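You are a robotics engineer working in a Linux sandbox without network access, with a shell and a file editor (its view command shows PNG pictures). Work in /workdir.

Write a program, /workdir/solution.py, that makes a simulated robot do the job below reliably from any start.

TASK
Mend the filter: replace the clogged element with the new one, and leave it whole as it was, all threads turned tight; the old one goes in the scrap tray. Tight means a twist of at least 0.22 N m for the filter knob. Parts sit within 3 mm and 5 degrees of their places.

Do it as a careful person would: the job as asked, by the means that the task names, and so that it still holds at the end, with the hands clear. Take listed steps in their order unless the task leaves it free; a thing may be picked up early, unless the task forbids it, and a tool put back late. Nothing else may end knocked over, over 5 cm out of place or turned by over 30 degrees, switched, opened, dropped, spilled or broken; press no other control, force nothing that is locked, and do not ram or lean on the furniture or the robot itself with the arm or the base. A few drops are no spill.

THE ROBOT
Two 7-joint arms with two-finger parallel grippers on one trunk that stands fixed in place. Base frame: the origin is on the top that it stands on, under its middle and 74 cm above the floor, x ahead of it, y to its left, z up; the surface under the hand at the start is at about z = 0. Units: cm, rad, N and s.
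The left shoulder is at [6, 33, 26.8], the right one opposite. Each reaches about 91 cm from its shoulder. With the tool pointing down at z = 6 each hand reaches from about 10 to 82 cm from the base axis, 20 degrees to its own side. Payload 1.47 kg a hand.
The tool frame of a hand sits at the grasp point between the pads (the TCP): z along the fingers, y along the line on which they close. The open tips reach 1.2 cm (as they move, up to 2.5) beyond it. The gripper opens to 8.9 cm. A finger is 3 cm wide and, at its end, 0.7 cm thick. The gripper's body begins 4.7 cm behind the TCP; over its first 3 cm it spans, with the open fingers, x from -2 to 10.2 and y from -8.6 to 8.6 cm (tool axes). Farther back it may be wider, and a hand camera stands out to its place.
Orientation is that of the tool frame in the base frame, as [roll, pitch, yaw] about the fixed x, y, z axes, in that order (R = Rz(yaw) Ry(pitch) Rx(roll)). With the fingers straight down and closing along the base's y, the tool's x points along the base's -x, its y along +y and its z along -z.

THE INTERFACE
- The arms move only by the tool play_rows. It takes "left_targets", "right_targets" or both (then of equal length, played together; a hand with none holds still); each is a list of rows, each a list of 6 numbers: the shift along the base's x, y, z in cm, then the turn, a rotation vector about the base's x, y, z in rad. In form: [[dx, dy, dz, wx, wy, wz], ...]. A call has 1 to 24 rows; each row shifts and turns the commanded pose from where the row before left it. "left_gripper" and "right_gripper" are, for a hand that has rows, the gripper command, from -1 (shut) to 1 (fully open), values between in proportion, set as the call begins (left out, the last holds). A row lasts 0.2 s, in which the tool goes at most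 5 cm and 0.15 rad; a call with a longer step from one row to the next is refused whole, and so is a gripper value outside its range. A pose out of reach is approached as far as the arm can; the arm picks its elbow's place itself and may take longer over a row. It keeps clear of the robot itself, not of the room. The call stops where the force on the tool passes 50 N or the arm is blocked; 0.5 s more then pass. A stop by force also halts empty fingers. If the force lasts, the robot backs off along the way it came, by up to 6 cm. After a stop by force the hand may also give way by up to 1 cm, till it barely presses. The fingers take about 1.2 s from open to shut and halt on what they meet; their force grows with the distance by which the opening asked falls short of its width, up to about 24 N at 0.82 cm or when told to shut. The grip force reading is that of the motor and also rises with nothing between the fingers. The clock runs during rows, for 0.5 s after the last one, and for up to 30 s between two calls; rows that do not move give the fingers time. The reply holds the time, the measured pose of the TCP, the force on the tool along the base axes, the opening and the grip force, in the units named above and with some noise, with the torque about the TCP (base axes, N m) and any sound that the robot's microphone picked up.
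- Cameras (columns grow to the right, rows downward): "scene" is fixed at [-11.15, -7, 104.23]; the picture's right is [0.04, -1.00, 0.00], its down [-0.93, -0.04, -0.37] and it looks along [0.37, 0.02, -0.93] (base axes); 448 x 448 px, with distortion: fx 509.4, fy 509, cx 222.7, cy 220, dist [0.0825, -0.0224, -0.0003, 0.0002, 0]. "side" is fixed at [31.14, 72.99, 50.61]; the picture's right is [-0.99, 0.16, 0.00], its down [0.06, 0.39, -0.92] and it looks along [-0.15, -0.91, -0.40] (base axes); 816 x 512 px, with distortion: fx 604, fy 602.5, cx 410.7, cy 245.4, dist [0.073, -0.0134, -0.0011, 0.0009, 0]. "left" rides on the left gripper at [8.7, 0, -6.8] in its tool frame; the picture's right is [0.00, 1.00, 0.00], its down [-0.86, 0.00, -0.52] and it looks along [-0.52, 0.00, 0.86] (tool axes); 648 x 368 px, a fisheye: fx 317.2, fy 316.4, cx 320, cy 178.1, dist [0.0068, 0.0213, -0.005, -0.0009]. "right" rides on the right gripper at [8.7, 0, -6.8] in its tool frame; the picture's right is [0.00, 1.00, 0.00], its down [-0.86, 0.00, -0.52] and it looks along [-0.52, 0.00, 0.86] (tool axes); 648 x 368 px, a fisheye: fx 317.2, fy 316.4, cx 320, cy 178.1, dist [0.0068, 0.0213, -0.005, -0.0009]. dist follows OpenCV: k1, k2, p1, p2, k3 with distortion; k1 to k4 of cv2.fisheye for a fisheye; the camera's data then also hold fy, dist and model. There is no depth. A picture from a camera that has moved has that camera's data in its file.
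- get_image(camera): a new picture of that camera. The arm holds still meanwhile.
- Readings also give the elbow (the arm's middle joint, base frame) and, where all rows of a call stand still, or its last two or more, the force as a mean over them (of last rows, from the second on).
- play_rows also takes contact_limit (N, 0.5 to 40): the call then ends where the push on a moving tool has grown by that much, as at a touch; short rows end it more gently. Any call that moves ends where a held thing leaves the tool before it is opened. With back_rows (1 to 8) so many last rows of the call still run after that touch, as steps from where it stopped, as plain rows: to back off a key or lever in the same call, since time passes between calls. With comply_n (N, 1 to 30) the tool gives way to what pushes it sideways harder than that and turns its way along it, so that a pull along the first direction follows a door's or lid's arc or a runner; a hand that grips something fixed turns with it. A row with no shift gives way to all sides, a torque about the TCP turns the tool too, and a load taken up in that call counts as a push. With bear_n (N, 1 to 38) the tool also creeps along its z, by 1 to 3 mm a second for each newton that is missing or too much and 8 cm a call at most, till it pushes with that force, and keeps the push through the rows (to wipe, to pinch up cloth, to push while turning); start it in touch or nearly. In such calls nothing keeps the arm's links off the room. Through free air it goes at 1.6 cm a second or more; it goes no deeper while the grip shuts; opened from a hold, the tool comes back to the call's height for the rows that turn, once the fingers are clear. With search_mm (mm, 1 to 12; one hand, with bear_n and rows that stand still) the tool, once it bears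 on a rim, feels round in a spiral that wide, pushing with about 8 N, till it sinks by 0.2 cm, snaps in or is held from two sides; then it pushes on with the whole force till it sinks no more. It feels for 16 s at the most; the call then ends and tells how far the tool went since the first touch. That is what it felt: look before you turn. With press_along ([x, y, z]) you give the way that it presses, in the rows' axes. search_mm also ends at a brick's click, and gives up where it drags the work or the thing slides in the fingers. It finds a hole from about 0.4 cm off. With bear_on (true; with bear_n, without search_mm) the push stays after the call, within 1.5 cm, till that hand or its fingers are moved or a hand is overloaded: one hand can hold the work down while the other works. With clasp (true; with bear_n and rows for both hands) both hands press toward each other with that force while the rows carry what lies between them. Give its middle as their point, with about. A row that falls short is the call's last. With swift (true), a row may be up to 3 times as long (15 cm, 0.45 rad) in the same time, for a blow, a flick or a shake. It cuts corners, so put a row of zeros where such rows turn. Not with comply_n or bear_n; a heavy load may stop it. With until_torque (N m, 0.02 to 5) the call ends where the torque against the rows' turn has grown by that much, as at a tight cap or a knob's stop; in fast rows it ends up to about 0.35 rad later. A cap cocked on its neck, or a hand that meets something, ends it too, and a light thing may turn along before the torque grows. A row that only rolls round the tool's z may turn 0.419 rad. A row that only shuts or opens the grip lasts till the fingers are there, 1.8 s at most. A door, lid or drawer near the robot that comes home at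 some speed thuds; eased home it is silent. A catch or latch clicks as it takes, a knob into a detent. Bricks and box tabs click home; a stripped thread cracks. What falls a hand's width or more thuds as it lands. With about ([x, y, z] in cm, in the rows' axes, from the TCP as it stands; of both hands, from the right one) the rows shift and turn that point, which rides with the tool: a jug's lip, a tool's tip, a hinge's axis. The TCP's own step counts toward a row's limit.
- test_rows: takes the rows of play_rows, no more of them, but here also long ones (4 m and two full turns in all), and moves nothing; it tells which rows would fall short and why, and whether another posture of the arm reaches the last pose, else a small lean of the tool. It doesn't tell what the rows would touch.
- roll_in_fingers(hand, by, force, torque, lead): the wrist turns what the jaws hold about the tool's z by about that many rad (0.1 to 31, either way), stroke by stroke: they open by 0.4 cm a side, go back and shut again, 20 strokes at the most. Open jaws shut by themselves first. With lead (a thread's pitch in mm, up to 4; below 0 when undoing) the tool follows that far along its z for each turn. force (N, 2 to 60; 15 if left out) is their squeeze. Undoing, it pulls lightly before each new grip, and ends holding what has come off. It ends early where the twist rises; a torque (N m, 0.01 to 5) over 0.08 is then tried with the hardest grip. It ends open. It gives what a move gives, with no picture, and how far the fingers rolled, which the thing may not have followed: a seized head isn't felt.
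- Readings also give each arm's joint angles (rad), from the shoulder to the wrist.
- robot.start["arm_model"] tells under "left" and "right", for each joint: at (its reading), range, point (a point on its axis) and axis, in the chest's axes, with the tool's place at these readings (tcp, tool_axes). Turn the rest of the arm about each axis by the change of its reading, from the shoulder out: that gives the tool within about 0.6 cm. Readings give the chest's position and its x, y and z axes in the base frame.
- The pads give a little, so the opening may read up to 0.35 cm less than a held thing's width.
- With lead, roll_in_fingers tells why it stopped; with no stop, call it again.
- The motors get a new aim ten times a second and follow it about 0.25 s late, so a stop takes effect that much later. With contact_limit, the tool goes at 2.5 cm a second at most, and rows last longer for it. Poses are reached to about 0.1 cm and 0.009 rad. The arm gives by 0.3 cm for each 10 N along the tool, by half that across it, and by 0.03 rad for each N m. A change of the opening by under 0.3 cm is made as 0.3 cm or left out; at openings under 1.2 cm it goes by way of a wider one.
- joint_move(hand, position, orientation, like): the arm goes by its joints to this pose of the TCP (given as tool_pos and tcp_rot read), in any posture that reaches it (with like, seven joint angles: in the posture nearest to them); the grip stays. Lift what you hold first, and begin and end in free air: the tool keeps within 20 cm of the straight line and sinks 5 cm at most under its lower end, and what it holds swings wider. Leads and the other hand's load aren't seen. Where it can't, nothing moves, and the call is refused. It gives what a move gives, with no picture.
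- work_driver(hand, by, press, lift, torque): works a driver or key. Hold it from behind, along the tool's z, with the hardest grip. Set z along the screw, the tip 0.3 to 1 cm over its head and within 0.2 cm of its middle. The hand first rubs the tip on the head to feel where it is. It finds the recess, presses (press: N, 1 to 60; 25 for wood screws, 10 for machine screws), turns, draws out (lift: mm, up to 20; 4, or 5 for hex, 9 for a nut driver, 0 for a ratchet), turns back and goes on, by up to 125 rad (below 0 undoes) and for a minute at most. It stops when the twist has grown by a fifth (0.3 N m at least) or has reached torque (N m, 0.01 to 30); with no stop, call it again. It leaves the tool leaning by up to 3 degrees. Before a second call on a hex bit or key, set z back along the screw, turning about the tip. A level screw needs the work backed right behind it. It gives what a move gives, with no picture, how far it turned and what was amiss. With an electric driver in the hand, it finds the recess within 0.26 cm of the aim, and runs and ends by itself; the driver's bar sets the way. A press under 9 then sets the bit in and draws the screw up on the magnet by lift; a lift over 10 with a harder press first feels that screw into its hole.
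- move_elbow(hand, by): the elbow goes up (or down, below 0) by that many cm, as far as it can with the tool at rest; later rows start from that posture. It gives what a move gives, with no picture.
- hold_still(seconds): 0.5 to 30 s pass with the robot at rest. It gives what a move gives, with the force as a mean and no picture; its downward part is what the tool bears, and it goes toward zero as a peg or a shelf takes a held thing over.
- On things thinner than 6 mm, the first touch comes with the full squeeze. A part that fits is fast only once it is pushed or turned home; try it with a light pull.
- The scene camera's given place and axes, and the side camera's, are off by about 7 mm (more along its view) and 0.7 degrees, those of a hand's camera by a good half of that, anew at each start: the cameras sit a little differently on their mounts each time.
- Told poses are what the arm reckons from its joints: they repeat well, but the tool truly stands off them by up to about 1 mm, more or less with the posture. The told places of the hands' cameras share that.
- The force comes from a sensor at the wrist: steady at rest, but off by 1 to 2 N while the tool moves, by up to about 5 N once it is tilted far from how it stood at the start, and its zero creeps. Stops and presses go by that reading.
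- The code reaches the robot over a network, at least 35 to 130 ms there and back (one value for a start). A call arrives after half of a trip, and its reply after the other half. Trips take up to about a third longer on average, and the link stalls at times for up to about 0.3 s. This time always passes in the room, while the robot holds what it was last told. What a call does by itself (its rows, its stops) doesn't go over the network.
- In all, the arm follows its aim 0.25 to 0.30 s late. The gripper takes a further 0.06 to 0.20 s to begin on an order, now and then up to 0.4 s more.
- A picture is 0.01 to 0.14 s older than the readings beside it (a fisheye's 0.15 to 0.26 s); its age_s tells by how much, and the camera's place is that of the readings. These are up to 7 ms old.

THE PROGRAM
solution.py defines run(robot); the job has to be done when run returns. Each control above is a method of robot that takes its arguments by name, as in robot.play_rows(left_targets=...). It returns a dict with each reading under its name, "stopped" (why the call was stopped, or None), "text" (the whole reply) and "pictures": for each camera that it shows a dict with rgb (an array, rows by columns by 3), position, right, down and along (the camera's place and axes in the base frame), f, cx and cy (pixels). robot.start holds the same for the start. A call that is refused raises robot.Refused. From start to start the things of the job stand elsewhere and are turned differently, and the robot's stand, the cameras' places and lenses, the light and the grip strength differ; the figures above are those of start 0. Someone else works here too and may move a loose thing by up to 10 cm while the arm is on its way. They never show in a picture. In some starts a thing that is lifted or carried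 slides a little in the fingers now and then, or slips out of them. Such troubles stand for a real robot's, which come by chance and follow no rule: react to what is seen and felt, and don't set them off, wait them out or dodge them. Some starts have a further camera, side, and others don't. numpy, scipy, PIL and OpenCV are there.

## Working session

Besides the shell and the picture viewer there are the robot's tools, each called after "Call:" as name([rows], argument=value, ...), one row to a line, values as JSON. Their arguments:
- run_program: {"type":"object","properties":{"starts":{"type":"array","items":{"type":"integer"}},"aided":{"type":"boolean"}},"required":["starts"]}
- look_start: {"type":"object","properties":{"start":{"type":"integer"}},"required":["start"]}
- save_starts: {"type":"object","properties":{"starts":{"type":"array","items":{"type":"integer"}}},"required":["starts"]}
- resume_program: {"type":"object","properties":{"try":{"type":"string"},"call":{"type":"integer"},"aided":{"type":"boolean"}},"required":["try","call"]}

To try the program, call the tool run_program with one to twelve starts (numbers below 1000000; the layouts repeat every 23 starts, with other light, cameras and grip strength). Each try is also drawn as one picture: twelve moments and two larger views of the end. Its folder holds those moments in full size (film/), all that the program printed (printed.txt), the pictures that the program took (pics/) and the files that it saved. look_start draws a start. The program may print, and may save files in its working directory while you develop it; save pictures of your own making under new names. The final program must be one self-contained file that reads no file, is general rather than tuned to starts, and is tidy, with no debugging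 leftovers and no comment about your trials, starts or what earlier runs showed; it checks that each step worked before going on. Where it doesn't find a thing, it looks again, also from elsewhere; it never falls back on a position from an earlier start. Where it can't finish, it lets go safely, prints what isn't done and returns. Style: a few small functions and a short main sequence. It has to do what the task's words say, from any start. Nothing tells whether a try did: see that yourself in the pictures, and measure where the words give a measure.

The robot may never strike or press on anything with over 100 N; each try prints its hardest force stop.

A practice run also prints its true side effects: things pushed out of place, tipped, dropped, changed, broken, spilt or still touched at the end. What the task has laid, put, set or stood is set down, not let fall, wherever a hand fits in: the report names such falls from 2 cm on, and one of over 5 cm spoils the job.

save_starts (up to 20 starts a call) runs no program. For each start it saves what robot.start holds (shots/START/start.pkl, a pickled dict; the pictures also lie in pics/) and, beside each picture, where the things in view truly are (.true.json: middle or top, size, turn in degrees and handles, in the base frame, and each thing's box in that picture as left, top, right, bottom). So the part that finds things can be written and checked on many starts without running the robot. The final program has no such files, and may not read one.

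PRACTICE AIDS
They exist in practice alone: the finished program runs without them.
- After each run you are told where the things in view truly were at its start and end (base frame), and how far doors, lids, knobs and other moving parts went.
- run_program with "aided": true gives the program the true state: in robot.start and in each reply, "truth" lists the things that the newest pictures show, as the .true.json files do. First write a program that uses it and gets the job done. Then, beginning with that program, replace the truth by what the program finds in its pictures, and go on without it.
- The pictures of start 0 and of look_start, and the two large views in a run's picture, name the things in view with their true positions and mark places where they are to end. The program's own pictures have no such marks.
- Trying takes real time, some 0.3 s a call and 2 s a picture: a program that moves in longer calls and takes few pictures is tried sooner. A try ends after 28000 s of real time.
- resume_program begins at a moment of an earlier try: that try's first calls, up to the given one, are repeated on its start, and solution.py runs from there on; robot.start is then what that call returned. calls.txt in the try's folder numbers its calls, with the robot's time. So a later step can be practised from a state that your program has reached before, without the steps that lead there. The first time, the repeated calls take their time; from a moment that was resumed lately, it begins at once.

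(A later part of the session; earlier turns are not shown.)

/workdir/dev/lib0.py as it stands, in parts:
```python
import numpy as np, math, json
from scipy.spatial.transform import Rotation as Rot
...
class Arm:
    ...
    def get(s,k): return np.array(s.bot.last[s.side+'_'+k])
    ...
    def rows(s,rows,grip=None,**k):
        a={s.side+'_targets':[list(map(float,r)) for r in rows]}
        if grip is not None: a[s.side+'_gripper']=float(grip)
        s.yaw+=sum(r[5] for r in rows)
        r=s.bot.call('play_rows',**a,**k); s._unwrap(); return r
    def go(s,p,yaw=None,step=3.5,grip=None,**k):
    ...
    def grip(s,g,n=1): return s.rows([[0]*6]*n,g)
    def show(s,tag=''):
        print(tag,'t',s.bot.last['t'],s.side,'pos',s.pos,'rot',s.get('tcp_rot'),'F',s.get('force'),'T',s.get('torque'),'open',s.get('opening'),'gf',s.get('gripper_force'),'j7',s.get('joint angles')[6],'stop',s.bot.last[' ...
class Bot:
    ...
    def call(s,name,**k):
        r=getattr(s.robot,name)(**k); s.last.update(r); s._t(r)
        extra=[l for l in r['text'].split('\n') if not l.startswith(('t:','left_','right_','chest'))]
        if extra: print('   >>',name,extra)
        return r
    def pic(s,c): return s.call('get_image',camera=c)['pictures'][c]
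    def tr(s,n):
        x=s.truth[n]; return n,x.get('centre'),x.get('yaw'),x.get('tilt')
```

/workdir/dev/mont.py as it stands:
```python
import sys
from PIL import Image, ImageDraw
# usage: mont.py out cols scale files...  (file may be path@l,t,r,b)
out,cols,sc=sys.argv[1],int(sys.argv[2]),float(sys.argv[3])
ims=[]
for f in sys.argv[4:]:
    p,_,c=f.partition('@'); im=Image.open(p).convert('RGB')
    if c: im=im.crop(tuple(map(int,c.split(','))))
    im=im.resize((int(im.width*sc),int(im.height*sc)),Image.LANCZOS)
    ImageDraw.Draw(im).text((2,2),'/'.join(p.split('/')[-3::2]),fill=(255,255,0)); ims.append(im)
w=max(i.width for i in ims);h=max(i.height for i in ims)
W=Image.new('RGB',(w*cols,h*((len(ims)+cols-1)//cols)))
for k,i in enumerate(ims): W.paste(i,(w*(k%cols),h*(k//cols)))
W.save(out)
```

View /workdir/v/a.png

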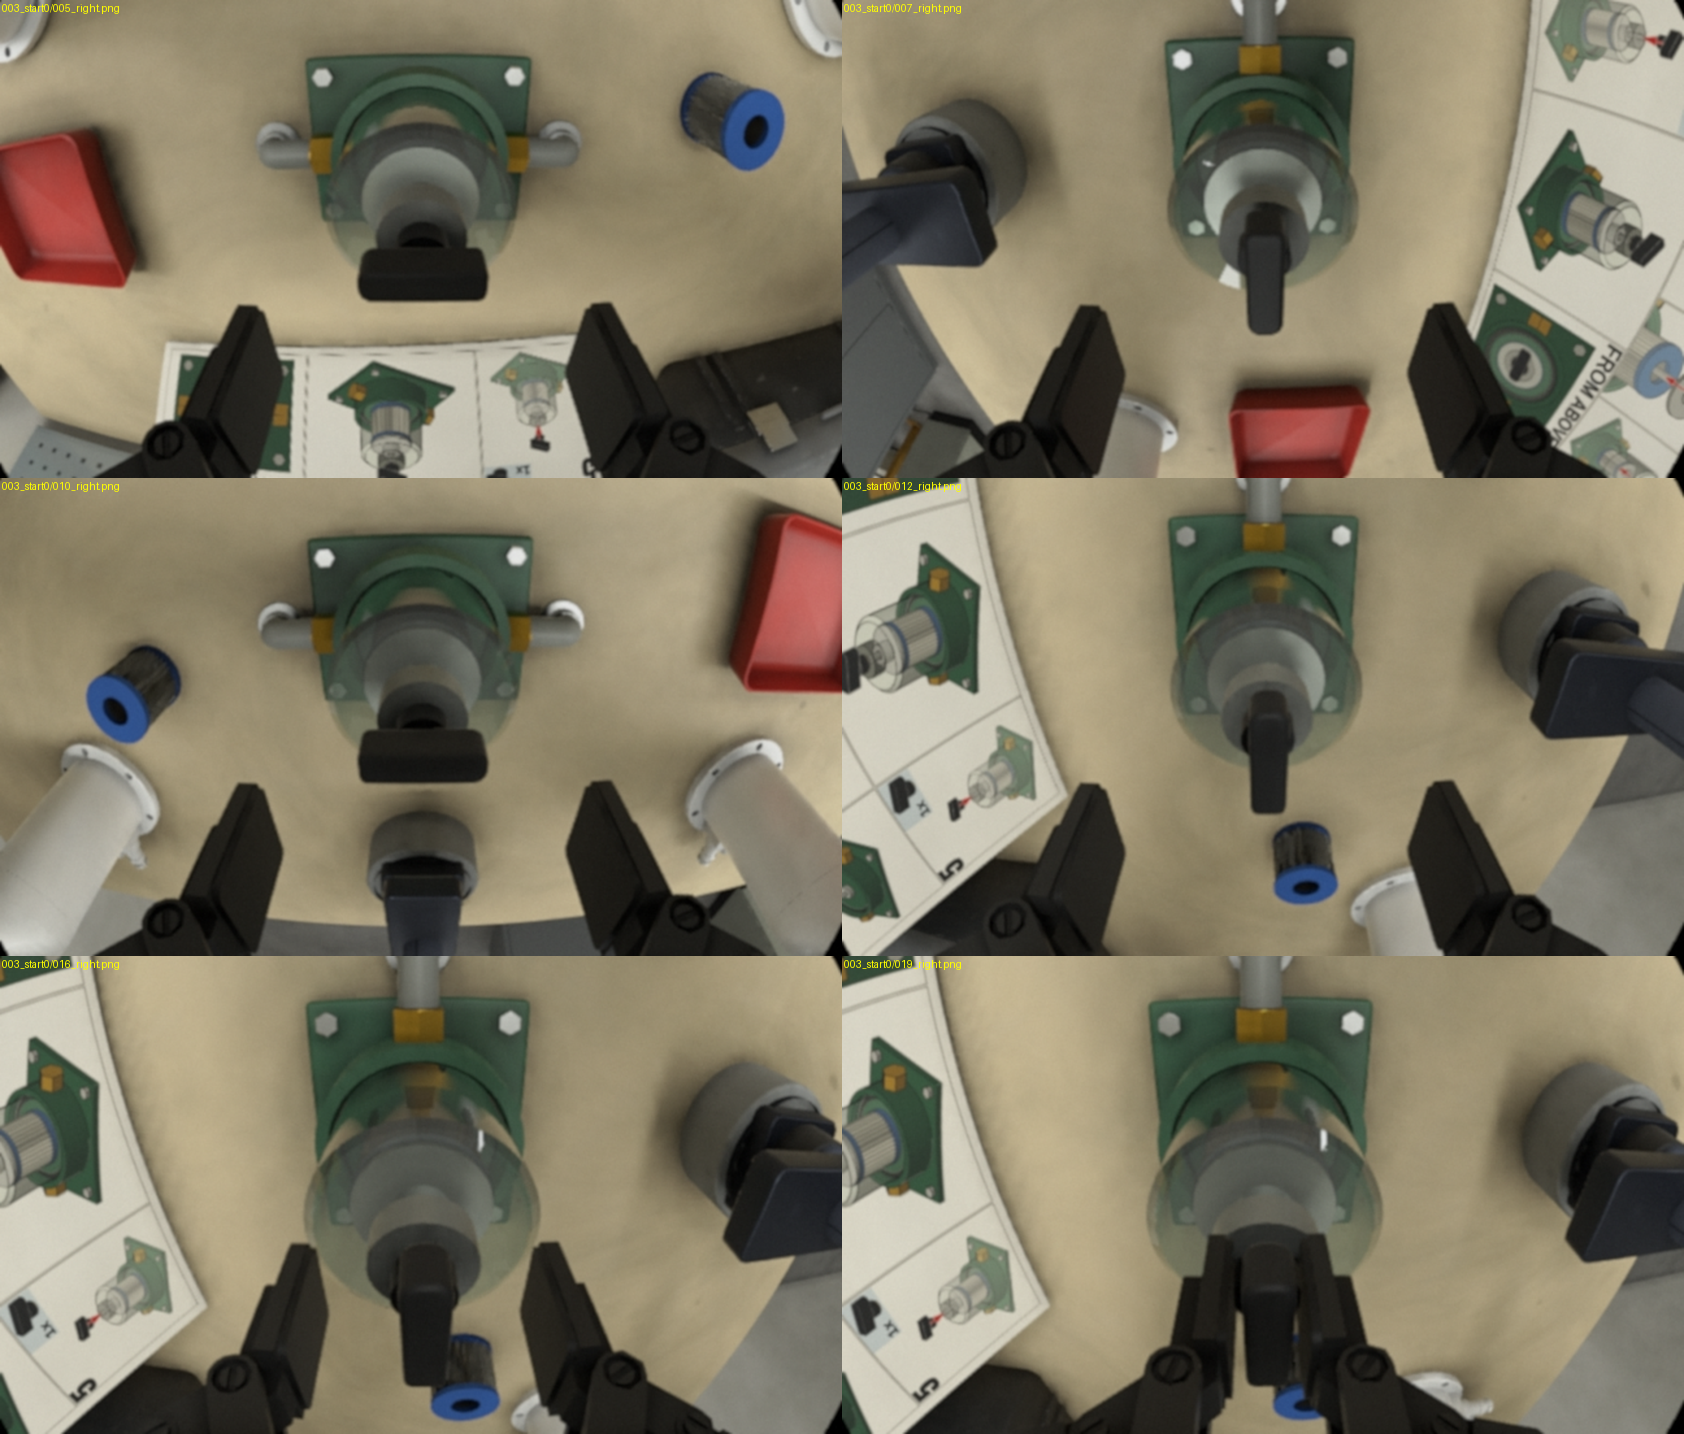

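```bash
cd /workdir; grep dict_keys runs/003_start0/printed.txt; sed -i "s/if not l.startswith(('t:','left_','right_','chest'))/if not l.startswith(('t:','left_','right_','chest','taken')) and 'joints allow' not in l/; s/^import numpy as np, math, json/import numpy as np, math, json\nnp.set_printoptions(suppress=True,precision=3)/" dev/lib0.py
cat dev/lib0.py > solution.py; cat >> solution.py <<'E'
def run(robot):
    b=Bot(robot); L,R=b.L,b.R
    c=np.array(b.truth['filter knob']['centre'][:2])
    L.go([30,38,35],0)
    r=R.go([*c,30],0)
    R.go([*c,19],-np.pi*1.5,grip=0.3)
    z=16.3
    R.go([*c,z],-np.pi*1.5); R.go([*c,z],-np.pi*1.5)
    R.grip(-1); R.show('shut'); b.pic('right'); b.pic('side')
    for k in range(24):
        p=R.pos
        R.rows([[0,0,0.05/10,0,0,np.pi/10]]*10+[[0]*6]*2); R.show('turn %d'%k)
        R.rows([[0,0,0.1,0,0,0]]*2+[[0]*6]*3); R.show('   pull')
        if R.get('force')[2]>-1.5: break
        R.rows([[0,0,-0.1,0,0,0]]*2)
        z+=0.05
        R.grip(0.3)
        d=np.array([*c,z])-R.pos
        R.rows([[*(d/8),0,0,-np.pi/8]]*8)
        R.grip(-1)
    b.pic('right'); b.pic('side'); print(b.tr('filter knob'))
    R.go([*c,z+3]); R.show('up'); b.pic('right'); b.pic('side'); b.pic('scene'); print(b.tr('filter knob'))
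E
```

```text
dict_keys(['stopped', 'text', 't', 'left_tool_pos', 'left_tcp_rot', 'left_force', 'left_torque', 'left_opening', 'left_gripper_force', 'left_joint angles', 'left_elbow', 'right_tool_pos', 'right_tcp_rot', 'right_force', 'right_torque', 'right_opening', 'right_gripper_force', 'right_joint angles', 'right_elbow', "right joints allow a turn about the tool's z of", 'chest position', 'chest axes', 'truth', 'pictures']) dict_keys([])
```

Call:
run_program(starts=[0], aided=true)

```text
start 0: the program ran to its end; ended at 48 s after 29 calls; force stops 1, the hardest at 50 N; side effects: lf knob is still touched; picture: runs/004_start0/film.png
truly, at the start (base frame, cm): new element middle [18.7, 21.7, 2.8], turned -18.0 degrees; hold-down plate middle [22.3, 0.0, 9.7], turned -90.0 degrees; filter hood middle [22.3, 0.0, 7.9], turned -90.0 degrees; filter knob middle [22.3, 0.0, 14.0], turned -90.0 degrees; clogged element middle [22.3, 0.0, 6.2], turned -90.0 degrees; tray top [25.8, -33.0, 0.4], turned -90.0 degrees; leaflet middle [50.8, -4.7, 13.3], turned -87.0 degrees; scrap tray middle [25.8, -33.0, 1.8], turned -90.0 degrees; tool box lid middle [55.2, 47.0, 16.7], turned to -0.0 degrees (shut 0.0, open 105.0)
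truly, at the end (base frame, cm): new element middle [18.7, 21.7, 2.8], turned -18.0 degrees; hold-down plate middle [22.3, 0.0, 9.7], turned -90.0 degrees; filter hood middle [22.3, 0.0, 7.9], turned -90.0 degrees; filter knob middle [22.3, 0.0, 14.1], turned 90.0 degrees; clogged element middle [22.3, 0.0, 6.2], turned -90.0 degrees; tray top [25.8, -33.0, 0.4], turned -90.0 degrees; leaflet middle [50.8, -4.7, 13.3], turned -87.0 degrees; tool box lid middle [55.2, 47.0, 16.7], turned to -0.0 degrees (shut 0.0, open 105.0); scrap tray middle [25.8, -33.0, 1.8], turned -90.0 degrees; tool box middle [55.3, 47.0, 6.2], turned -87.0 degrees
truly, parts that move: tool box lid turns from 0 (shut) to 105 (open) degrees: -0 at the start, -0 to -0 on the way, -0 at the end
shut t 16.7 right pos [22.26  0.04 16.27] rot [ 3.135  0.002 -1.565] F [-2.7 -0.5  0.6] T [0.07 0.   0.03] open 1.32 gf 23.8 j7 2.484 stop None
turn 0 t 20.0 right pos [22.27 -0.09 16.32] rot [-3.14   0.005  1.576] F [-2.4 -2.1 -0.7] T [-0.14 -0.01 -0.03] open 1.32 gf 24.0 j7 -0.527 stop None
   pull t 21.6 right pos [22.27 -0.1  16.32] rot [-3.138  0.003  1.574] F [-2.7 -1.8 -6. ] T [-0.01  0.01  0.03] open 1.32 gf 23.9 j7 -0.529 stop None
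turn 1 t 32.4 right pos [22.24 -0.09 16.41] rot [-3.142  0.005  1.573] F [-3.2 -5.   0.8] T [-0.1  -0.03 -0.03] open 1.32 gf 23.5 j7 -0.534 stop None
   pull t 34.0 right pos [22.24 -0.1  16.41] rot [-3.14   0.003  1.573] F [-2.2 -2.4 -3.2] T [-0.06 -0.05 -0.02] open 1.32 gf 24.0 j7 -0.536 stop None
turn 2 t 44.3 right pos [22.25 -0.18 16.54] rot [-3.14   0.009  1.571] F [-2.7 -9.4  2.3] T [-0.16 -0.1  -0.01] open 1.32 gf 24.2 j7 -0.539 stop None
   pull t 45.9 right pos [22.26 -0.18 16.53] rot [-3.14   0.01   1.571] F [-2.8 -8.5 -0.2] T [-0.12 -0.1  -0.01] open 1.32 gf 24.5 j7 -0.539 stop None
('filter knob', [22.3, 0.0, 14.1], 90.0, 0)
   >> play_rows ['stops so far: 1, the hardest at 50 N', 'stopped in row 1 (right hand): the force on the tool passed its limit at 50 N (the readings are from after the stop); the commanded pose is now the measured one']
up t 47.2 right pos [22.22 -0.27 17.07] rot [3.138 0.011 1.571] F [-0.5 -1.2 -0.9] T [-0.03  0.14  0.  ] open 1.27 gf 23.9 j7 -0.538 stop stopped in row 1 (right hand): the force on the tool passed its limit at 50 N (the readings are from after the stop); the commanded pose is now the measured one
('filter knob', [22.3, 0.0, 14.1], 90.0, 0)
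```

```bash
cd /workdir; cat > dev/lib0.py <<'E'
import numpy as np, math, json
np.set_printoptions(suppress=True,precision=3)
from scipy.spatial.transform import Rotation as Rot
def down(yaw): return Rot.from_euler('xyz',[np.pi,0,np.pi+yaw])
class Arm:
    def __init__(s,bot,side):
        s.bot,s.side=bot,side; s.yaw=None; s.sync()
    def get(s,k): return np.array(s.bot.last[s.side+'_'+k])
    @property
    def pos(s): return s.get('tool_pos')
    @property
    def F(s): return s.get('force')
    @property
    def rot(s): return Rot.from_euler('xyz',s.get('tcp_rot'))
    def sync(s):
        y=s.get('tcp_rot')[2]-np.pi
        j=s.get('joint angles'); sg=1 if s.side=='right' else -1
        sh=s.pos[:2]-[6,-33*sg]
        ref=np.arctan2(sh[1],sh[0])+sg*(-j[6]-np.pi)
        s.yaw=ref+(y-ref+np.pi)%(2*np.pi)-np.pi
        s.cp=s.pos.copy(); s.cr=s.rot
    def rows(s,rows,grip=None,**k):
        a={s.side+'_targets':[list(map(float,r)) for r in rows]}
        if grip is not None: a[s.side+'_gripper']=float(grip)
        for r in rows:
            s.yaw+=r[5]; s.cp=s.cp+r[:3]; s.cr=Rot.from_rotvec(r[3:])*s.cr
        r=s.bot.call('play_rows',**a,**k)
        if r['stopped'] or 'bear_n' in k or 'comply_n' in k: s.sync()
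        return r
    def go(s,p,yaw=None,step=3.5,grip=None,still=0,**k):
        yaw=s.yaw if yaw is None else yaw
        for _ in range(5):
            d=np.array(p,float)-s.cp; dy=yaw-s.yaw
            tilt=(down(s.yaw)*s.cr.inv()).as_rotvec()
            roll=np.linalg.norm(d)<1e-6
            n=max(1,math.ceil(np.linalg.norm(d)/step),math.ceil(abs(dy)/(0.3 if roll else 0.14)))
            m=min(n,21)
            rows=[[*(d/n),0,0,dy/n] for _ in range(m)]
            if np.linalg.norm(tilt)>1e-4:
                rows=[[0,0,0,*tilt]]+rows; s.yaw-=tilt[2]
            r=s.rows(rows+[[0]*6]*still,grip,**k)
            if m==n or r['stopped']: return r
    def fine(s,p,n=4,tol=0.015):
        for _ in range(n):
            e=np.array(p)-s.pos; w=(down(s.yaw)*s.rot.inv()).as_rotvec()
            if np.abs(e).max()<tol and np.abs(w).max()<0.003: break
            s.rows([[*e,*w]]); s.yaw-=w[2]
            print('      fine',e,w,'->',np.array(p)-s.pos)
    def grip(s,g,n=1): return s.rows([[0]*6]*n,g)
    def show(s,tag=''):
        print(tag,'t',s.bot.last['t'],s.side[0],'pos',s.pos,'e',s.pos-s.cp,'er',(s.rot*s.cr.inv()).as_rotvec(),'F',s.get('force'),'T',s.get('torque'),'op',s.get('opening'),'gf',s.get('gripper_force'),'j7',s.get('joint angles')[6])
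class Bot:
    def __init__(s,robot):
        s.robot=robot; s.last=dict(robot.start); s.truth={}; s._t(robot.start)
        s.L,s.R=Arm(s,'left'),Arm(s,'right')
    def _t(s,r):
        for x in r.get('truth') or []: s.truth[x['name']]=x
    def call(s,name,**k):
        r=getattr(s.robot,name)(**k); s.last.update(r); s._t(r)
        extra=[l for l in r['text'].split('\n') if not l.startswith(('t:','left_','right_','chest','taken')) and 'joints allow' not in l]
        if extra: print('   >>',name,extra)
        return r
    def pic(s,c): return s.call('get_image',camera=c)['pictures'][c]
    def tr(s,n):
        x=s.truth[n]; return n,x.get('centre'),x.get('yaw'),x.get('tilt')
E
cat dev/lib0.py > solution.py; cat >> solution.py <<'E'
def run(robot):
    b=Bot(robot); L,R=b.L,b.R
    c=np.array(b.truth['filter knob']['centre'][:2])
    L.go([30,38,35],0); L.show()
    r=R.go([*c,30],0); R.show()
    R.grip(1,5); R.show()
    R.go([*c,19],-np.pi*1.5,grip=0.3); R.show()
    z=16.3
    R.go([*c,z],-np.pi*1.5); R.show(); R.grip(0.3,5); R.show()
    R.grip(-1); R.show('shut')
    for k in range(30):
        R.rows([[0,0,0.05/10,0,0,np.pi/10]]*10+[[0]*6]*2); R.show('turn %d'%k); z+=0.05
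        p=R.pos
        R.rows([[0,0,0.15,0,0,0]]*2+[[0]*6]*3); R.show('   pull')
        if R.pos[2]-p[2]>0.2: break
        R.rows([[0,0,-0.3,0,0,0]])
        R.grip(0.3)
        R.rows([[0,0,0,0,0,-np.pi/8]]*8); R.show('   back')
        R.grip(-1); R.show('   shut')
    b.pic('right'); b.pic('side'); print(b.tr('filter knob'))
    R.go([*c,z+3],contact_limit=8); R.show('up'); b.pic('right'); b.pic('side'); b.pic('scene'); print(b.tr('filter knob'))
E
```

```text
(no output)
```

Call:
run_program(starts=[0], aided=true)

```text
start 0: the program ran to its end; ended at 139 s after 76 calls; force stops 0; side effects: lf knob is still touched; picture: runs/005_start0/film.png
truly, at the start (base frame, cm): new element middle [18.7, 21.7, 2.8], turned -18.0 degrees; hold-down plate middle [22.3, 0.0, 9.7], turned -90.0 degrees; filter hood middle [22.3, 0.0, 7.9], turned -90.0 degrees; filter knob middle [22.3, 0.0, 14.0], turned -90.0 degrees; clogged element middle [22.3, 0.0, 6.2], turned -90.0 degrees; tray top [25.8, -33.0, 0.4], turned -90.0 degrees; leaflet middle [50.8, -4.7, 13.3], turned -87.0 degrees; scrap tray middle [25.8, -33.0, 1.8], turned -90.0 degrees; tool box lid middle [55.2, 47.0, 16.7], turned to -0.0 degrees (shut 0.0, open 105.0)
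truly, at the end (base frame, cm): new element middle [18.7, 21.7, 2.8], turned -18.0 degrees; hold-down plate middle [22.3, 0.0, 9.7], turned -90.0 degrees; filter hood middle [22.3, 0.0, 7.9], turned -90.0 degrees; filter knob middle [22.3, 0.1, 17.7], turned 90.0 degrees; clogged element middle [22.3, 0.0, 6.2], turned -90.0 degrees; tray top [25.8, -33.0, 0.4], turned -90.0 degrees; leaflet middle [50.8, -4.7, 13.3], turned -87.0 degrees; tool box lid middle [55.2, 47.0, 16.7], turned to -0.0 degrees (shut 0.0, open 105.0); scrap tray middle [25.8, -33.0, 1.8], turned -90.0 degrees; tool box middle [55.3, 47.0, 6.2], turned -87.0 degrees
truly, parts that move: tool box lid turns from 0 (shut) to 105 (open) degrees: -0 at the start, -0 to -0 on the way, -0 at the end
 er [-0.     0.002  0.003] F [-1.8  0.   0. ] T [-0.01  0.08  0.  ] op 1.27 gf 24.0 j7 2.416
turn 7 t 101.9 r pos [22.24  0.   17.1 ] e [-0.06  0.    0.4 ] er [-0.004  0.002  0.005] F [-2.5  0.2 -0.2] T [ 0.04  0.04 -0.03] op 1.32 gf 23.7 j7 -0.555
   pull t 103.5 r pos [22.24  0.   17.1 ] e [-0.06  0.    0.1 ] er [-0.004  0.002  0.005] F [-0.9  3.4 -6.4] T [ 0.12 -0.03 -0.02] op 1.32 gf 24.3 j7 -0.555
   back t 108.2 r pos [22.36 -0.02 17.19] e [ 0.06 -0.02  0.49] er [-0.    -0.001 -0.005] F [ 0.4  0.4 -0.1] T [-0.05  0.06  0.  ] op 5.75 gf 0.1 j7 2.429
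   shut t 109.9 r pos [22.27 -0.04 17.14] e [-0.03 -0.04  0.44] er [ 0.     0.002 -0.   ] F [-2.4 -0.2  0.4] T [0.01 0.08 0.01] op 1.32 gf 23.8 j7 2.424
turn 8 t 112.9 r pos [22.24  0.02 17.18] e [-0.06  0.02  0.43] er [-0.003  0.002  0.007] F [-2.8  0.1  0. ] T [ 0.08 -0.02 -0.02] op 1.32 gf 24.4 j7 -0.553
   pull t 114.5 r pos [22.24  0.02 17.18] e [-0.06  0.02  0.13] er [-0.002  0.002  0.007] F [-0.9  3.2 -6.1] T [ 0.16 -0.02 -0.02] op 1.32 gf 23.9 j7 -0.553
   back t 119.0 r pos [22.36 -0.05 17.32] e [ 0.06 -0.05  0.57] er [-0.002 -0.001 -0.002] F [ 0.2  0.1 -0.3] T [-0.02  0.02  0.  ] op 5.83 gf 0.0 j7 2.417
   shut t 120.7 r pos [22.26 -0.01 17.27] e [-0.04 -0.01  0.52] er [-0.002  0.002  0.002] F [-2.1  0.2 -0.2] T [-0.02  0.08 -0.01] op 1.27 gf 23.6 j7 2.416
turn 9 t 123.7 r pos [22.26 -0.05 17.34] e [-0.04 -0.05  0.54] er [-0.006  0.004 -0.002] F [-3.5 -0.5  0.6] T [ 0.    0.07 -0.03] op 1.32 gf 24.0 j7 -0.552
   pull t 125.3 r pos [22.26 -0.05 17.34] e [-0.04 -0.05  0.24] er [-0.004  0.004 -0.002] F [-1.9  2.6 -6.3] T [ 0.11  0.03 -0.04] op 1.32 gf 23.9 j7 -0.553
   back t 130.4 r pos [22.37 -0.03 17.39] e [ 0.07 -0.03  0.59] er [-0.    -0.001 -0.001] F [ 0.2  0.  -0.4] T [0.   0.04 0.  ] op 5.81 gf 0.1 j7 2.407
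   shut t 132.1 r pos [22.25 -0.01 17.36] e [-0.05 -0.01  0.56] er [-0.     0.004  0.002] F [-2.5 -0.5  0.5] T [0.04 0.06 0.  ] op 1.27 gf 23.7 j7 2.405
turn 10 t 135.1 r pos [22.29  0.01 17.46] e [-0.01  0.01  0.61] er [-0.003 -0.001  0.001] F [-0.1 -0.2 -0.4] T [0.02 0.01 0.  ] op 1.32 gf 24.0 j7 -0.555
   pull t 136.7 r pos [22.28 -0.   17.75] e [-0.02 -0.    0.6 ] er [-0.003 -0.001  0.   ] F [ 0.1  0.  -0.6] T [0.   0.01 0.  ] op 1.32 gf 23.6 j7 -0.555
('filter knob', [22.3, 0.0, 15.0], 90.0, 0)
up t 138.7 r pos [22.29  0.06 20.5 ] e [-0.01  0.06  0.65] er [-0.002 -0.001  0.   ] F [ 0.  -0.2 -0.6] T [0.04 0.01 0.  ] op 1.27 gf 23.4 j7 -0.56
('filter knob', [22.3, 0.1, 17.7], 90.0, 0)
```

```bash
cd /workdir; cat runs/005_start0/printed.txt | cut -c1-200| head -36; ls runs/005_start0/pics | tail -12; tail -8 runs/005_start0/calls.txt
```

```text
 t 2.4 l pos [29.97 37.98 34.9 ] e [-0.03 -0.02 -0.1 ] er [-0.004 -0.001  0.002] F [ 0.  -0.1  0.5] T [0.02 0.01 0.  ] op 8.88 gf 0.1 j7 -2.833
 t 4.8 r pos [22.3   0.01 29.93] e [ 0.    0.01 -0.07] er [-0.    -0.002  0.002] F [ 0.   0.  -0.2] T [0.01 0.   0.  ] op 8.88 gf 0.1 j7 -2.002
 t 6.5 r pos [22.32 -0.04 29.92] e [ 0.02 -0.04 -0.08] er [0.002 0.    0.002] F [ 0.1 -0.2  0.1] T [0.04 0.01 0.01] op 8.88 gf 0.1 j7 -2.004
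 t 14.5 r pos [22.32  0.04 19.09] e [0.02 0.04 0.09] er [ 0.002 -0.001 -0.   ] F [-0.2 -0.1  0.2] T [ 0.02 -0.04  0.  ] op 5.81 gf 0.0 j7 2.485
 t 15.3 r pos [22.3   0.02 16.29] e [ 0.    0.02 -0.01] er [-0.001  0.002  0.004] F [ 0.1 -0.1 -0.1] T [ 0.02  0.02 -0.01] op 5.81 gf 0.0 j7 2.494
 t 17.0 r pos [22.3   0.03 16.34] e [0.   0.03 0.04] er [ 0.    -0.001  0.004] F [ 0.2 -0.1  0.1] T [ 0.01  0.02 -0.01] op 5.81 gf 0.1 j7 2.494
shut t 18.8 r pos [22.26  0.05 16.33] e [-0.04  0.05  0.03] er [-0.     0.002  0.005] F [-2.3  0.   0.1] T [0.01 0.05 0.01] op 1.27 gf 23.9 j7 2.494
turn 0 t 21.8 r pos [22.26 -0.05 16.39] e [-0.04 -0.05  0.04] er [-0.005  0.004 -0.004] F [-3.9 -1.5 -0.1] T [-0.16 -0.09 -0.02] op 1.32 gf 23.7 j7 -0.518
   pull t 23.4 r pos [22.26 -0.06 16.39] e [-0.04 -0.06 -0.26] er [-0.001  0.004 -0.004] F [-2.3  1.4 -7.1] T [-0.01 -0.05 -0.02] op 1.32 gf 23.5 j7 -0.522
   back t 29.4 r pos [22.31 -0.02 16.44] e [ 0.01 -0.02  0.09] er [ 0.     0.001 -0.002] F [-0.3 -0.2 -0.1] T [ 0.02 -0.03 -0.01] op 5.81 gf 0.0 j7 2.475
   shut t 31.2 r pos [22.26 -0.01 16.43] e [-0.04 -0.01  0.08] er [-0.002  0.002 -0.002] F [-2.6 -0.1  0.3] T [0.   0.03 0.01] op 1.27 gf 23.8 j7 2.475
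turn 1 t 34.2 r pos [22.25 -0.03 16.49] e [-0.05 -0.03  0.09] er [-0.005  0.002 -0.002] F [-3.4  0.4 -0.4] T [ 0.03  0.01 -0.03] op 1.32 gf 23.3 j7 -0.529
   pull t 35.8 r pos [22.25 -0.03 16.49] e [-0.05 -0.03 -0.21] er [-0.003  0.002 -0.002] F [-1.8  3.7 -7.1] T [ 0.11 -0.05 -0.03] op 1.32 gf 23.5 j7 -0.529
   back t 40.5 r pos [22.3   0.02 16.55] e [0.   0.02 0.15] er [-0.003  0.    -0.005] F [ 0.2 -0.2  0. ] T [0.02 0.03 0.  ] op 5.72 gf 0.1 j7 2.482
   shut t 42.1 r pos [22.25  0.01 16.6 ] e [-0.05  0.01  0.2 ] er [-0.004  0.    -0.002] F [-1.8 -0.4 -0.3] T [0.01 0.05 0.01] op 1.27 gf 24.1 j7 2.478
turn 2 t 45.1 r pos [22.26 -0.02 16.64] e [-0.04 -0.02  0.19] er [-0.001 -0.     0.   ] F [-4.1 -0.5  0.3] T [ 0.    0.02 -0.03] op 1.32 gf 24.5 j7 -0.531
   pull t 46.8 r pos [22.26 -0.02 16.64] e [-0.04 -0.02 -0.11] er [-0.001 -0.     0.   ] F [-2.1  2.9 -6.2] T [ 0.06  0.02 -0.03] op 1.32 gf 24.4 j7 -0.531
   back t 51.9 r pos [22.31  0.   16.64] e [0.01 0.   0.19] er [ 0.002  0.002 -0.003] F [-0.2 -0.1 -0.3] T [ 0.01 -0.03  0.  ] op 5.81 gf 0.1 j7 2.454
   shut t 53.5 r pos [22.26 -0.01 16.62] e [-0.04 -0.01  0.17] er [ 0.002  0.002 -0.   ] F [-2.5  0.1 -0.1] T [-0.01  0.03  0.01] op 1.27 gf 24.0 j7 2.452
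turn 3 t 56.5 r pos [22.27 -0.03 16.68] e [-0.03 -0.03  0.18] er [-0.004  0.004  0.009] F [-3.9  1.  -0.7] T [ 0.    0.03 -0.03] op 1.32 gf 23.7 j7 -0.548
   pull t 58.1 r pos [22.27 -0.03 16.68] e [-0.03 -0.03 -0.12] er [-0.004  0.005  0.009] F [-2.   4.3 -7.2] T [ 0.07 -0.01 -0.03] op 1.32 gf 23.5 j7 -0.55
   back t 63.2 r pos [22.33  0.02 16.79] e [0.03 0.02 0.29] er [-0.    -0.001 -0.005] F [-0.1 -0.4  0.2] T [ 0.06 -0.01  0.  ] op 5.81 gf 0.0 j7 2.443
   shut t 65.1 r pos [22.25  0.02 16.78] e [-0.05  0.02  0.28] er [ 0.     0.002 -0.001] F [-2.9  0.   0.5] T [0.01 0.02 0.01] op 1.27 gf 24.1 j7 2.44
turn 4 t 68.1 r pos [22.27 -0.04 16.83] e [-0.03 -0.04  0.28] er [-0.002  0.002  0.007] F [-3.1 -0.3  1.3] T [-0.16  0.16 -0.02] op 1.32 gf 24.1 j7 -0.553
   pull t 69.7 r pos [22.28 -0.04 16.83] e [-0.02 -0.04 -0.02] er [-0.002  0.002  0.002] F [-2.1  0.1 -6. ] T [0.05 0.   0.04] op 1.32 gf 23.4 j7 -0.55
   back t 74.8 r pos [22.32  0.01 16.82] e [0.02 0.01 0.27] er [-0.002 -0.002 -0.001] F [ 0.2 -0.2 -0.2] T [0.03 0.03 0.01] op 5.75 gf 0.1 j7 2.428
   shut t 76.6 r pos [22.25  0.02 16.83] e [-0.05  0.02  0.28] er [-0.002  0.002  0.002] F [-2.5 -0.2  0.5] T [0.01 0.07 0.01] op 1.32 gf 23.9 j7 2.424
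turn 5 t 79.7 r pos [22.26 -0.05 16.9 ] e [-0.04 -0.05  0.3 ] er [-0.004  0.002  0.005] F [-3.4  0.4  0. ] T [ 0.07 -0.05 -0.03] op 1.32 gf 23.7 j7 -0.555
   pull t 81.3 r pos [22.26 -0.05 16.9 ] e [-0.04 -0.05  0.  ] er [-0.004  0.004  0.005] F [-1.6  3.7 -5.4] T [ 0.13 -0.08 -0.03] op 1.32 gf 23.6 j7 -0.555
   back t 85.8 r pos [22.33  0.02 16.96] e [0.03 0.02 0.36] er [-0.    -0.002 -0.002] F [0.  0.2 0. ] T [-0.02  0.    0.01] op 5.83 gf 0.0 j7 2.435
   shut t 87.5 r pos [22.24  0.04 16.95] e [-0.06  0.04  0.35] er [ 0.    -0.     0.004] F [-2.5 -0.1  0.4] T [0.01 0.08 0.  ] op 1.27 gf 23.8 j7 2.431
turn 6 t 90.5 r pos [22.25 -0.05 17.01] e [-0.05 -0.05  0.36] er [-0.004  0.004  0.007] F [-3.3 -2.6 -0.3] T [-0.11 -0.02 -0.02] op 1.32 gf 23.9 j7 -0.555
   pull t 92.2 r pos [22.26 -0.06 17.  ] e [-0.04 -0.06  0.05] er [-0.     0.007  0.005] F [-2.7 -1.3 -5.1] T [0.01 0.02 0.04] op 1.32 gf 23.7 j7 -0.559
   back t 97.3 r pos [22.26 -0.01 17.04] e [-0.04 -0.01  0.39] er [ 0.001  0.002 -0.007] F [ 0.2  0.  -0.3] T [0.   0.02 0.  ] op 5.75 gf 0.0 j7 2.424
   shut t 98.9 r pos [22.24 -0.02 17.04] e [-0.06 -0.02  0.39] er [-0.     0.002  0.003] F [-1.8  0.   0. ] T [-0.01  0.08  0.  ] op 1.27 gf 24.0 j7 2.416
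turn 7 t 101.9 r pos [22.24  0.   17.1 ] e [-0.06  0.    0.4 ] er [-0.004  0.002  0.005] F [-2.5  0.2 -0.2] T [ 0.04  0.04 -0.03] op 1.32 gf 23.7 j7 -0.555
000_side.json
000_side.png
092_right.json
092_right.png
093_side.json
093_side.png
095_right.json
095_right.png
096_side.json
096_side.png
097_scene.json
097_scene.png
69 135.1 s play_rows
70 136.7 s play_rows
71 136.8 s get_image
72 136.9 s get_image
73 138.7 s play_rows
74 138.8 s get_image
75 138.9 s get_image
76 139.1 s get_image
```

```bash
cd /workdir; P=runs/005_start0/pics; python3 dev/mont.py v/a.png 2 2.5 $P/092_right.png@170,60,480,368 $P/095_right.png@170,60,480,368 $P/093_side.png@240,180,550,420 $P/096_side.png@240,180,550,420
```

```text
(no output)
```

View /workdir/v/a.png

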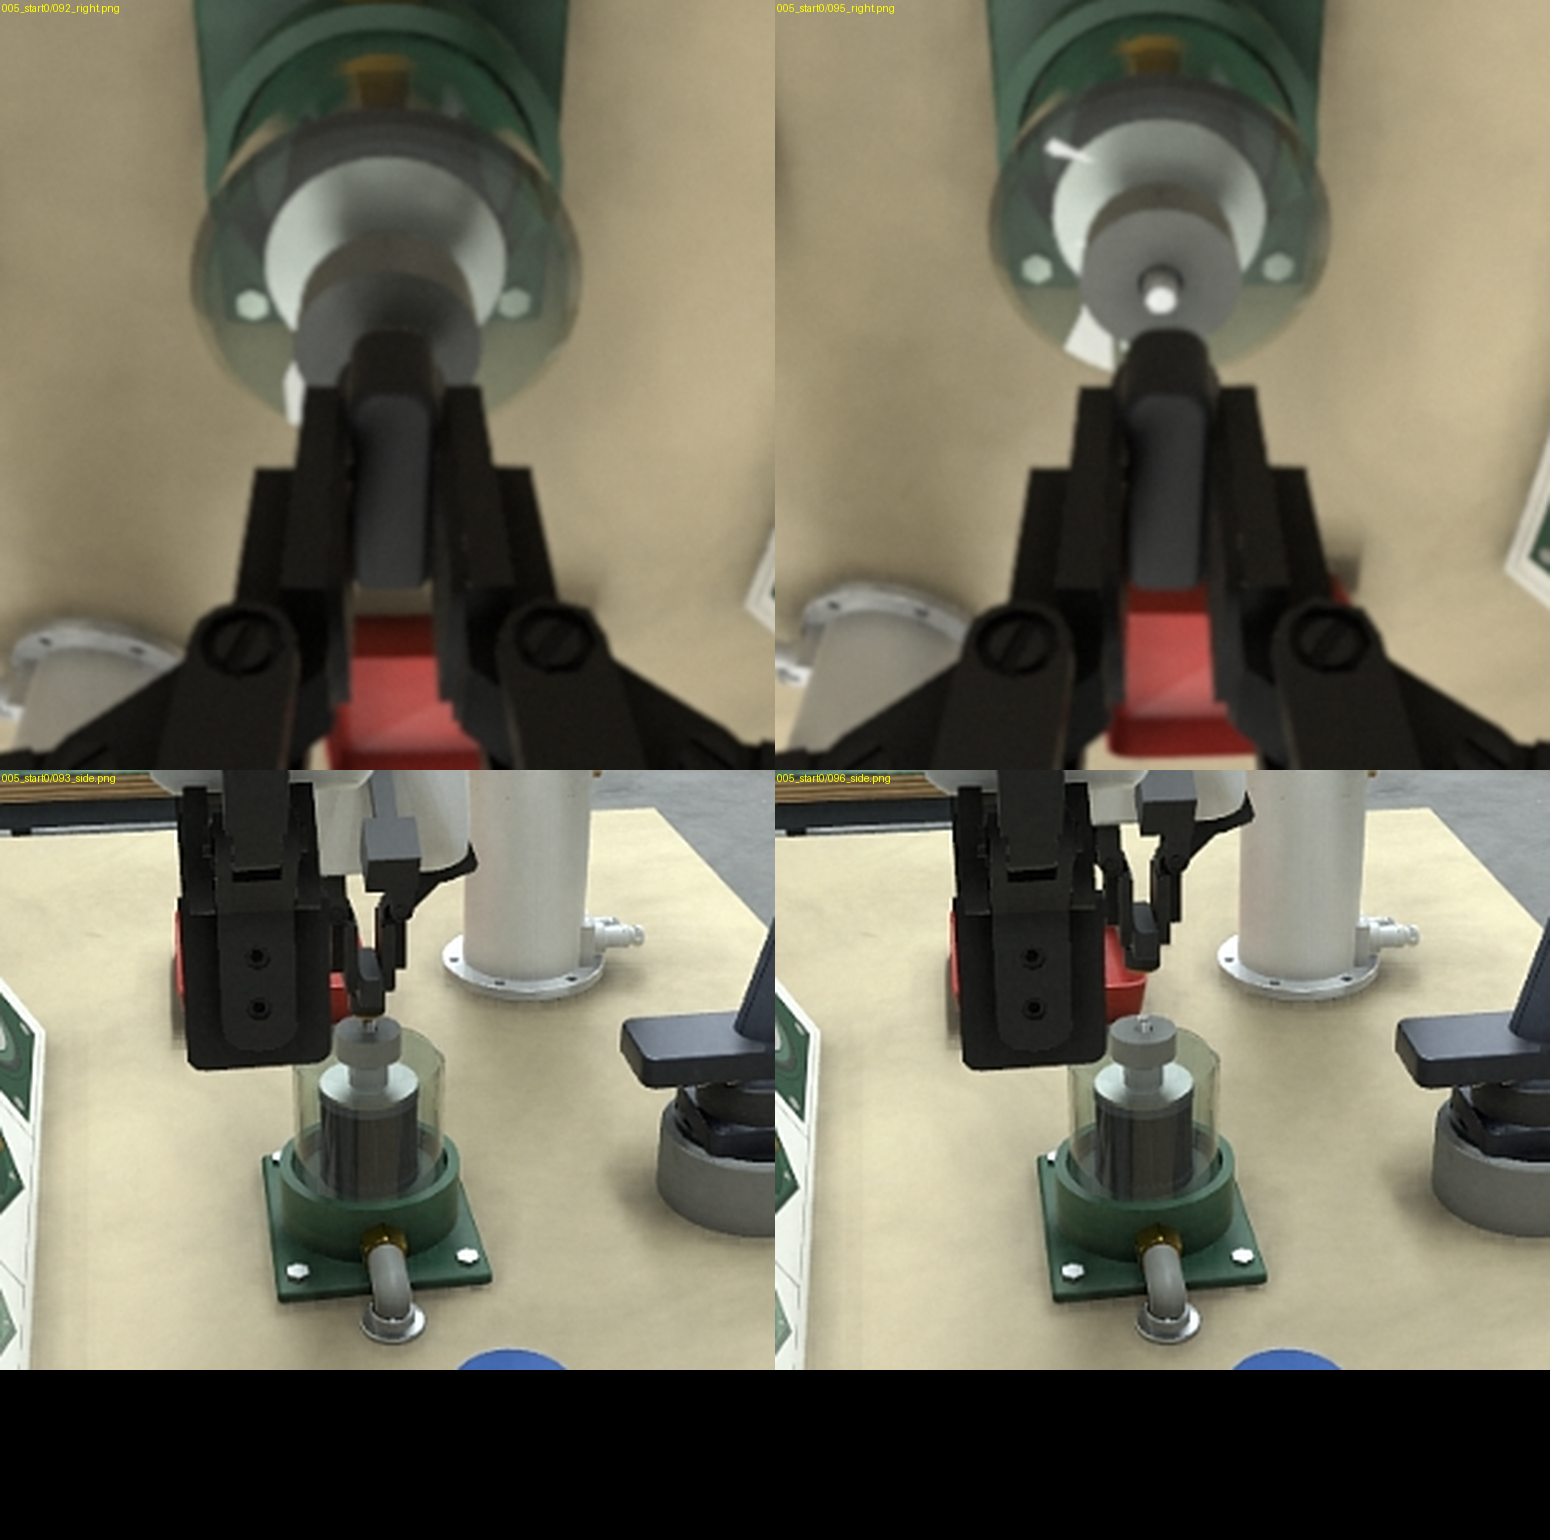

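```bash
cd /workdir; cat dev/lib0.py > solution.py; cat >> solution.py <<'E'
def run(robot):
    b=Bot(robot); L,R=b.L,b.R
    c=np.array([22.3,0.0]); print(R.yaw)
    def at(p,yaw=None,**k):
        R.sync(); R.go(p,yaw,**k)
    at([*c,21],0); R.fine([*c,21],n=6); R.show()
    for k in range(4): R.grip(-1,2); R.show('still')
    for k in range(6): R.rows([[0.02,0,0,0,0,0]]); R.show('dx')
    def put(xy,z,g):
        at([*xy,R.pos[2]]); at([*xy,z+1.0]); R.show()
        R.rows([[0,0,-0.1,0,0,0]]*24,contact_limit=3); R.show('touch')
        R.grip(g); R.show('open'); at([*xy,z+5]); b.pic('right'); at([*xy,24]); b.pic('right')
    put([32,-16],3.8,0.2); print(b.tr('filter knob'))
    at([*c,24]); at([*c,17],grip=0.4); b.pic('right'); at([*c,13.6]); R.grip(-1); R.show('hood'); b.pic('right'); b.pic('side')
    R.go([*c,25],contact_limit=8); R.show('hood up'); b.pic('right'); b.pic('side'); print(b.tr('filter hood'))
    put([14,-17],10.2,0.4); print(b.tr('filter hood'))
    at([*c,24]); at([*c,17]); b.pic('right'); b.pic('side');at([*c,11.8]); R.grip(-1); R.show('plate'); b.pic('right'); b.pic('side')
    R.go([*c,19],contact_limit=8); R.show('plate up'); b.pic('right'); b.pic('side'); print(b.tr('hold-down plate'))
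    at([*c,24]); put([24,-18],2.9,0.4); print(b.tr('hold-down plate'))
    at([*c,24],grip=1); at([*c,17]); b.pic('right'); b.pic('side');at([*c,8.5]); b.pic('right'); R.grip(-1); R.show('el'); b.pic('right'); b.pic('side')
    R.go([*c,20],contact_limit=15); R.show('el up'); b.pic('right'); b.pic('side'); print(b.tr('clogged element'))
    at([*c,24]); put([25.8,-33],5.5,1); print(b.tr('clogged element'))
    at([*c,24]); at([*c,17]); b.pic('right'); b.pic('side'); b.pic('scene')
E
```

```text
(no output)
```

Call:
resume_program(try="runs/005_start0", call=76, aided=true)

```text
start 0: the program ran to its end; ended at 246 s after 89 calls; force stops 0; side effects: none; picture: runs/006_start0/film.png
truly, at the start (base frame, cm): new element middle [18.7, 21.7, 2.8], turned -18.0 degrees; hold-down plate middle [22.3, 0.0, 9.7], turned -90.0 degrees; filter hood middle [22.3, 0.0, 7.9], turned -90.0 degrees; filter knob middle [22.3, 0.0, 14.0], turned -90.0 degrees; clogged element middle [22.3, 0.0, 6.2], turned -90.0 degrees; tray top [25.8, -33.0, 0.4], turned -90.0 degrees; leaflet middle [50.8, -4.7, 13.3], turned -87.0 degrees; scrap tray middle [25.8, -33.0, 1.8], turned -90.0 degrees; tool box lid middle [55.2, 47.0, 16.7], turned to -0.0 degrees (shut 0.0, open 105.0)
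truly, at the end (base frame, cm): new element middle [18.7, 21.7, 2.8], turned -18.0 degrees; hold-down plate middle [23.9, -17.9, 0.8], turned -90.0 degrees; filter hood middle [13.9, -17.0, 4.5], turned -90.0 degrees; filter knob middle [32.1, -15.9, 1.5], turned 180.0 degrees; clogged element middle [25.7, -32.9, 3.2], turned -90.0 degrees; tray top [25.8, -33.0, 0.4], turned -90.0 degrees; leaflet middle [50.8, -4.7, 13.3], turned -87.0 degrees; tool box lid middle [55.2, 47.0, 16.7], turned to -0.0 degrees (shut 0.0, open 105.0); scrap tray middle [25.8, -33.0, 1.8], turned -90.0 degrees; tool box middle [55.3, 47.0, 6.2], turned -87.0 degrees
truly, parts that move: tool box lid turns from 0 (shut) to 105 (open) degrees: -0 at the start, -0 to -0 on the way, -0 at the end
in row 13 (right hand): the force on the tool changed by as much as was asked; the commanded pose now lies on the row's line, as far along as the tool got"]
touch t 187.2 r pos [ 13.98 -17.03  10.25] e [0. 0. 0.] er [0. 0. 0.] F [ 0.1 -0.3  0.2] T [0.05 0.03 0.01] op 3.59 gf 23.8 j7 -1.239
open t 188.7 r pos [ 13.98 -17.03  10.24] e [ 0.    0.   -0.01] er [0. 0. 0.] F [ 0.3  0.1 -0.1] T [0.   0.05 0.01] op 6.24 gf 0.1 j7 -1.239
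('filter hood', [13.9, -17.0, 4.5], -90.0, 0)
plate t 197.8 r pos [22.31 -0.02 11.78] e [ 0.01 -0.02 -0.02] er [ 0.004  0.    -0.001] F [ 0.3 -0.3 -0.1] T [0.05 0.04 0.  ] op 2.19 gf 24.3 j7 -1.222
plate up t 201.6 r pos [22.33 -0.05 18.98] e [ 0.03 -0.05 -0.02] er [ 0.004  0.    -0.001] F [ 0.  -0.1 -1. ] T [0.02 0.   0.01] op 2.19 gf 24.0 j7 -1.269
('hold-down plate', [22.3, 0.0, 16.9], -90.0, 0)
 t 207.3 r pos [ 23.9  -17.89   3.95] e [-0.1   0.11  0.05] er [-0.006 -0.001  0.002] F [-0.2  0.1 -0.6] T [-0.02 -0.02  0.01] op 2.19 gf 24.1 j7 -1.511
   >> play_rows ["stopped in row 12 (right hand): the force on the tool changed by as much as was asked; the commanded pose now lies on the row's line, as far along as the tool got"]
touch t 210.3 r pos [ 23.97 -17.89   2.88] e [0. 0. 0.] er [0. 0. 0.] F [0.4 0.2 0.1] T [0.01 0.02 0.  ] op 2.19 gf 23.9 j7 -1.513
open t 211.8 r pos [ 23.97 -17.9    2.87] e [ 0.   -0.01 -0.01] er [ 0.002 -0.     0.   ] F [0.1 0.2 0.2] T [-0.02  0.01  0.01] op 6.21 gf 0.1 j7 -1.513
('hold-down plate', [23.9, -17.9, 0.8], -90.0, 0)
el t 222.2 r pos [22.38  0.09  8.55] e [0.08 0.09 0.05] er [ 0.003 -0.     0.   ] F [-0.1  0.   0.3] T [-0.02 -0.02  0.01] op 5.59 gf 23.4 j7 -1.204
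el up t 227.7 r pos [22.36  0.07 20.08] e [0.06 0.07 0.08] er [ 0.003 -0.     0.   ] F [ 0.5  0.  -0.5] T [0.   0.07 0.  ] op 5.59 gf 23.5 j7 -1.283
('clogged element', [22.3, 0.1, 17.6], -90.0, 0)
 t 233.8 r pos [ 25.78 -33.     6.61] e [-0.02  0.    0.11] er [-0.002  0.002  0.   ] F [ 0.3 -0.2 -0.4] T [0.01 0.03 0.  ] op 5.59 gf 23.4 j7 -2.257
   >> play_rows ["stopped in row 12 (right hand): the force on the tool changed by as much as was asked; the commanded pose now lies on the row's line, as far along as the tool got"]
touch t 236.9 r pos [ 25.73 -33.01   5.54] e [0. 0. 0.] er [0. 0. 0.] F [0.1 0.2 0.2] T [-0.02  0.01  0.01] op 5.59 gf 23.7 j7 -2.267
open t 238.3 r pos [ 25.73 -33.01   5.54] e [0. 0. 0.] er [0. 0. 0.] F [0.  0.2 0. ] T [-0.03  0.    0.01] op 8.88 gf 0.1 j7 -2.267
('clogged element', [25.7, -32.9, 3.2], -90.0, 0)
```

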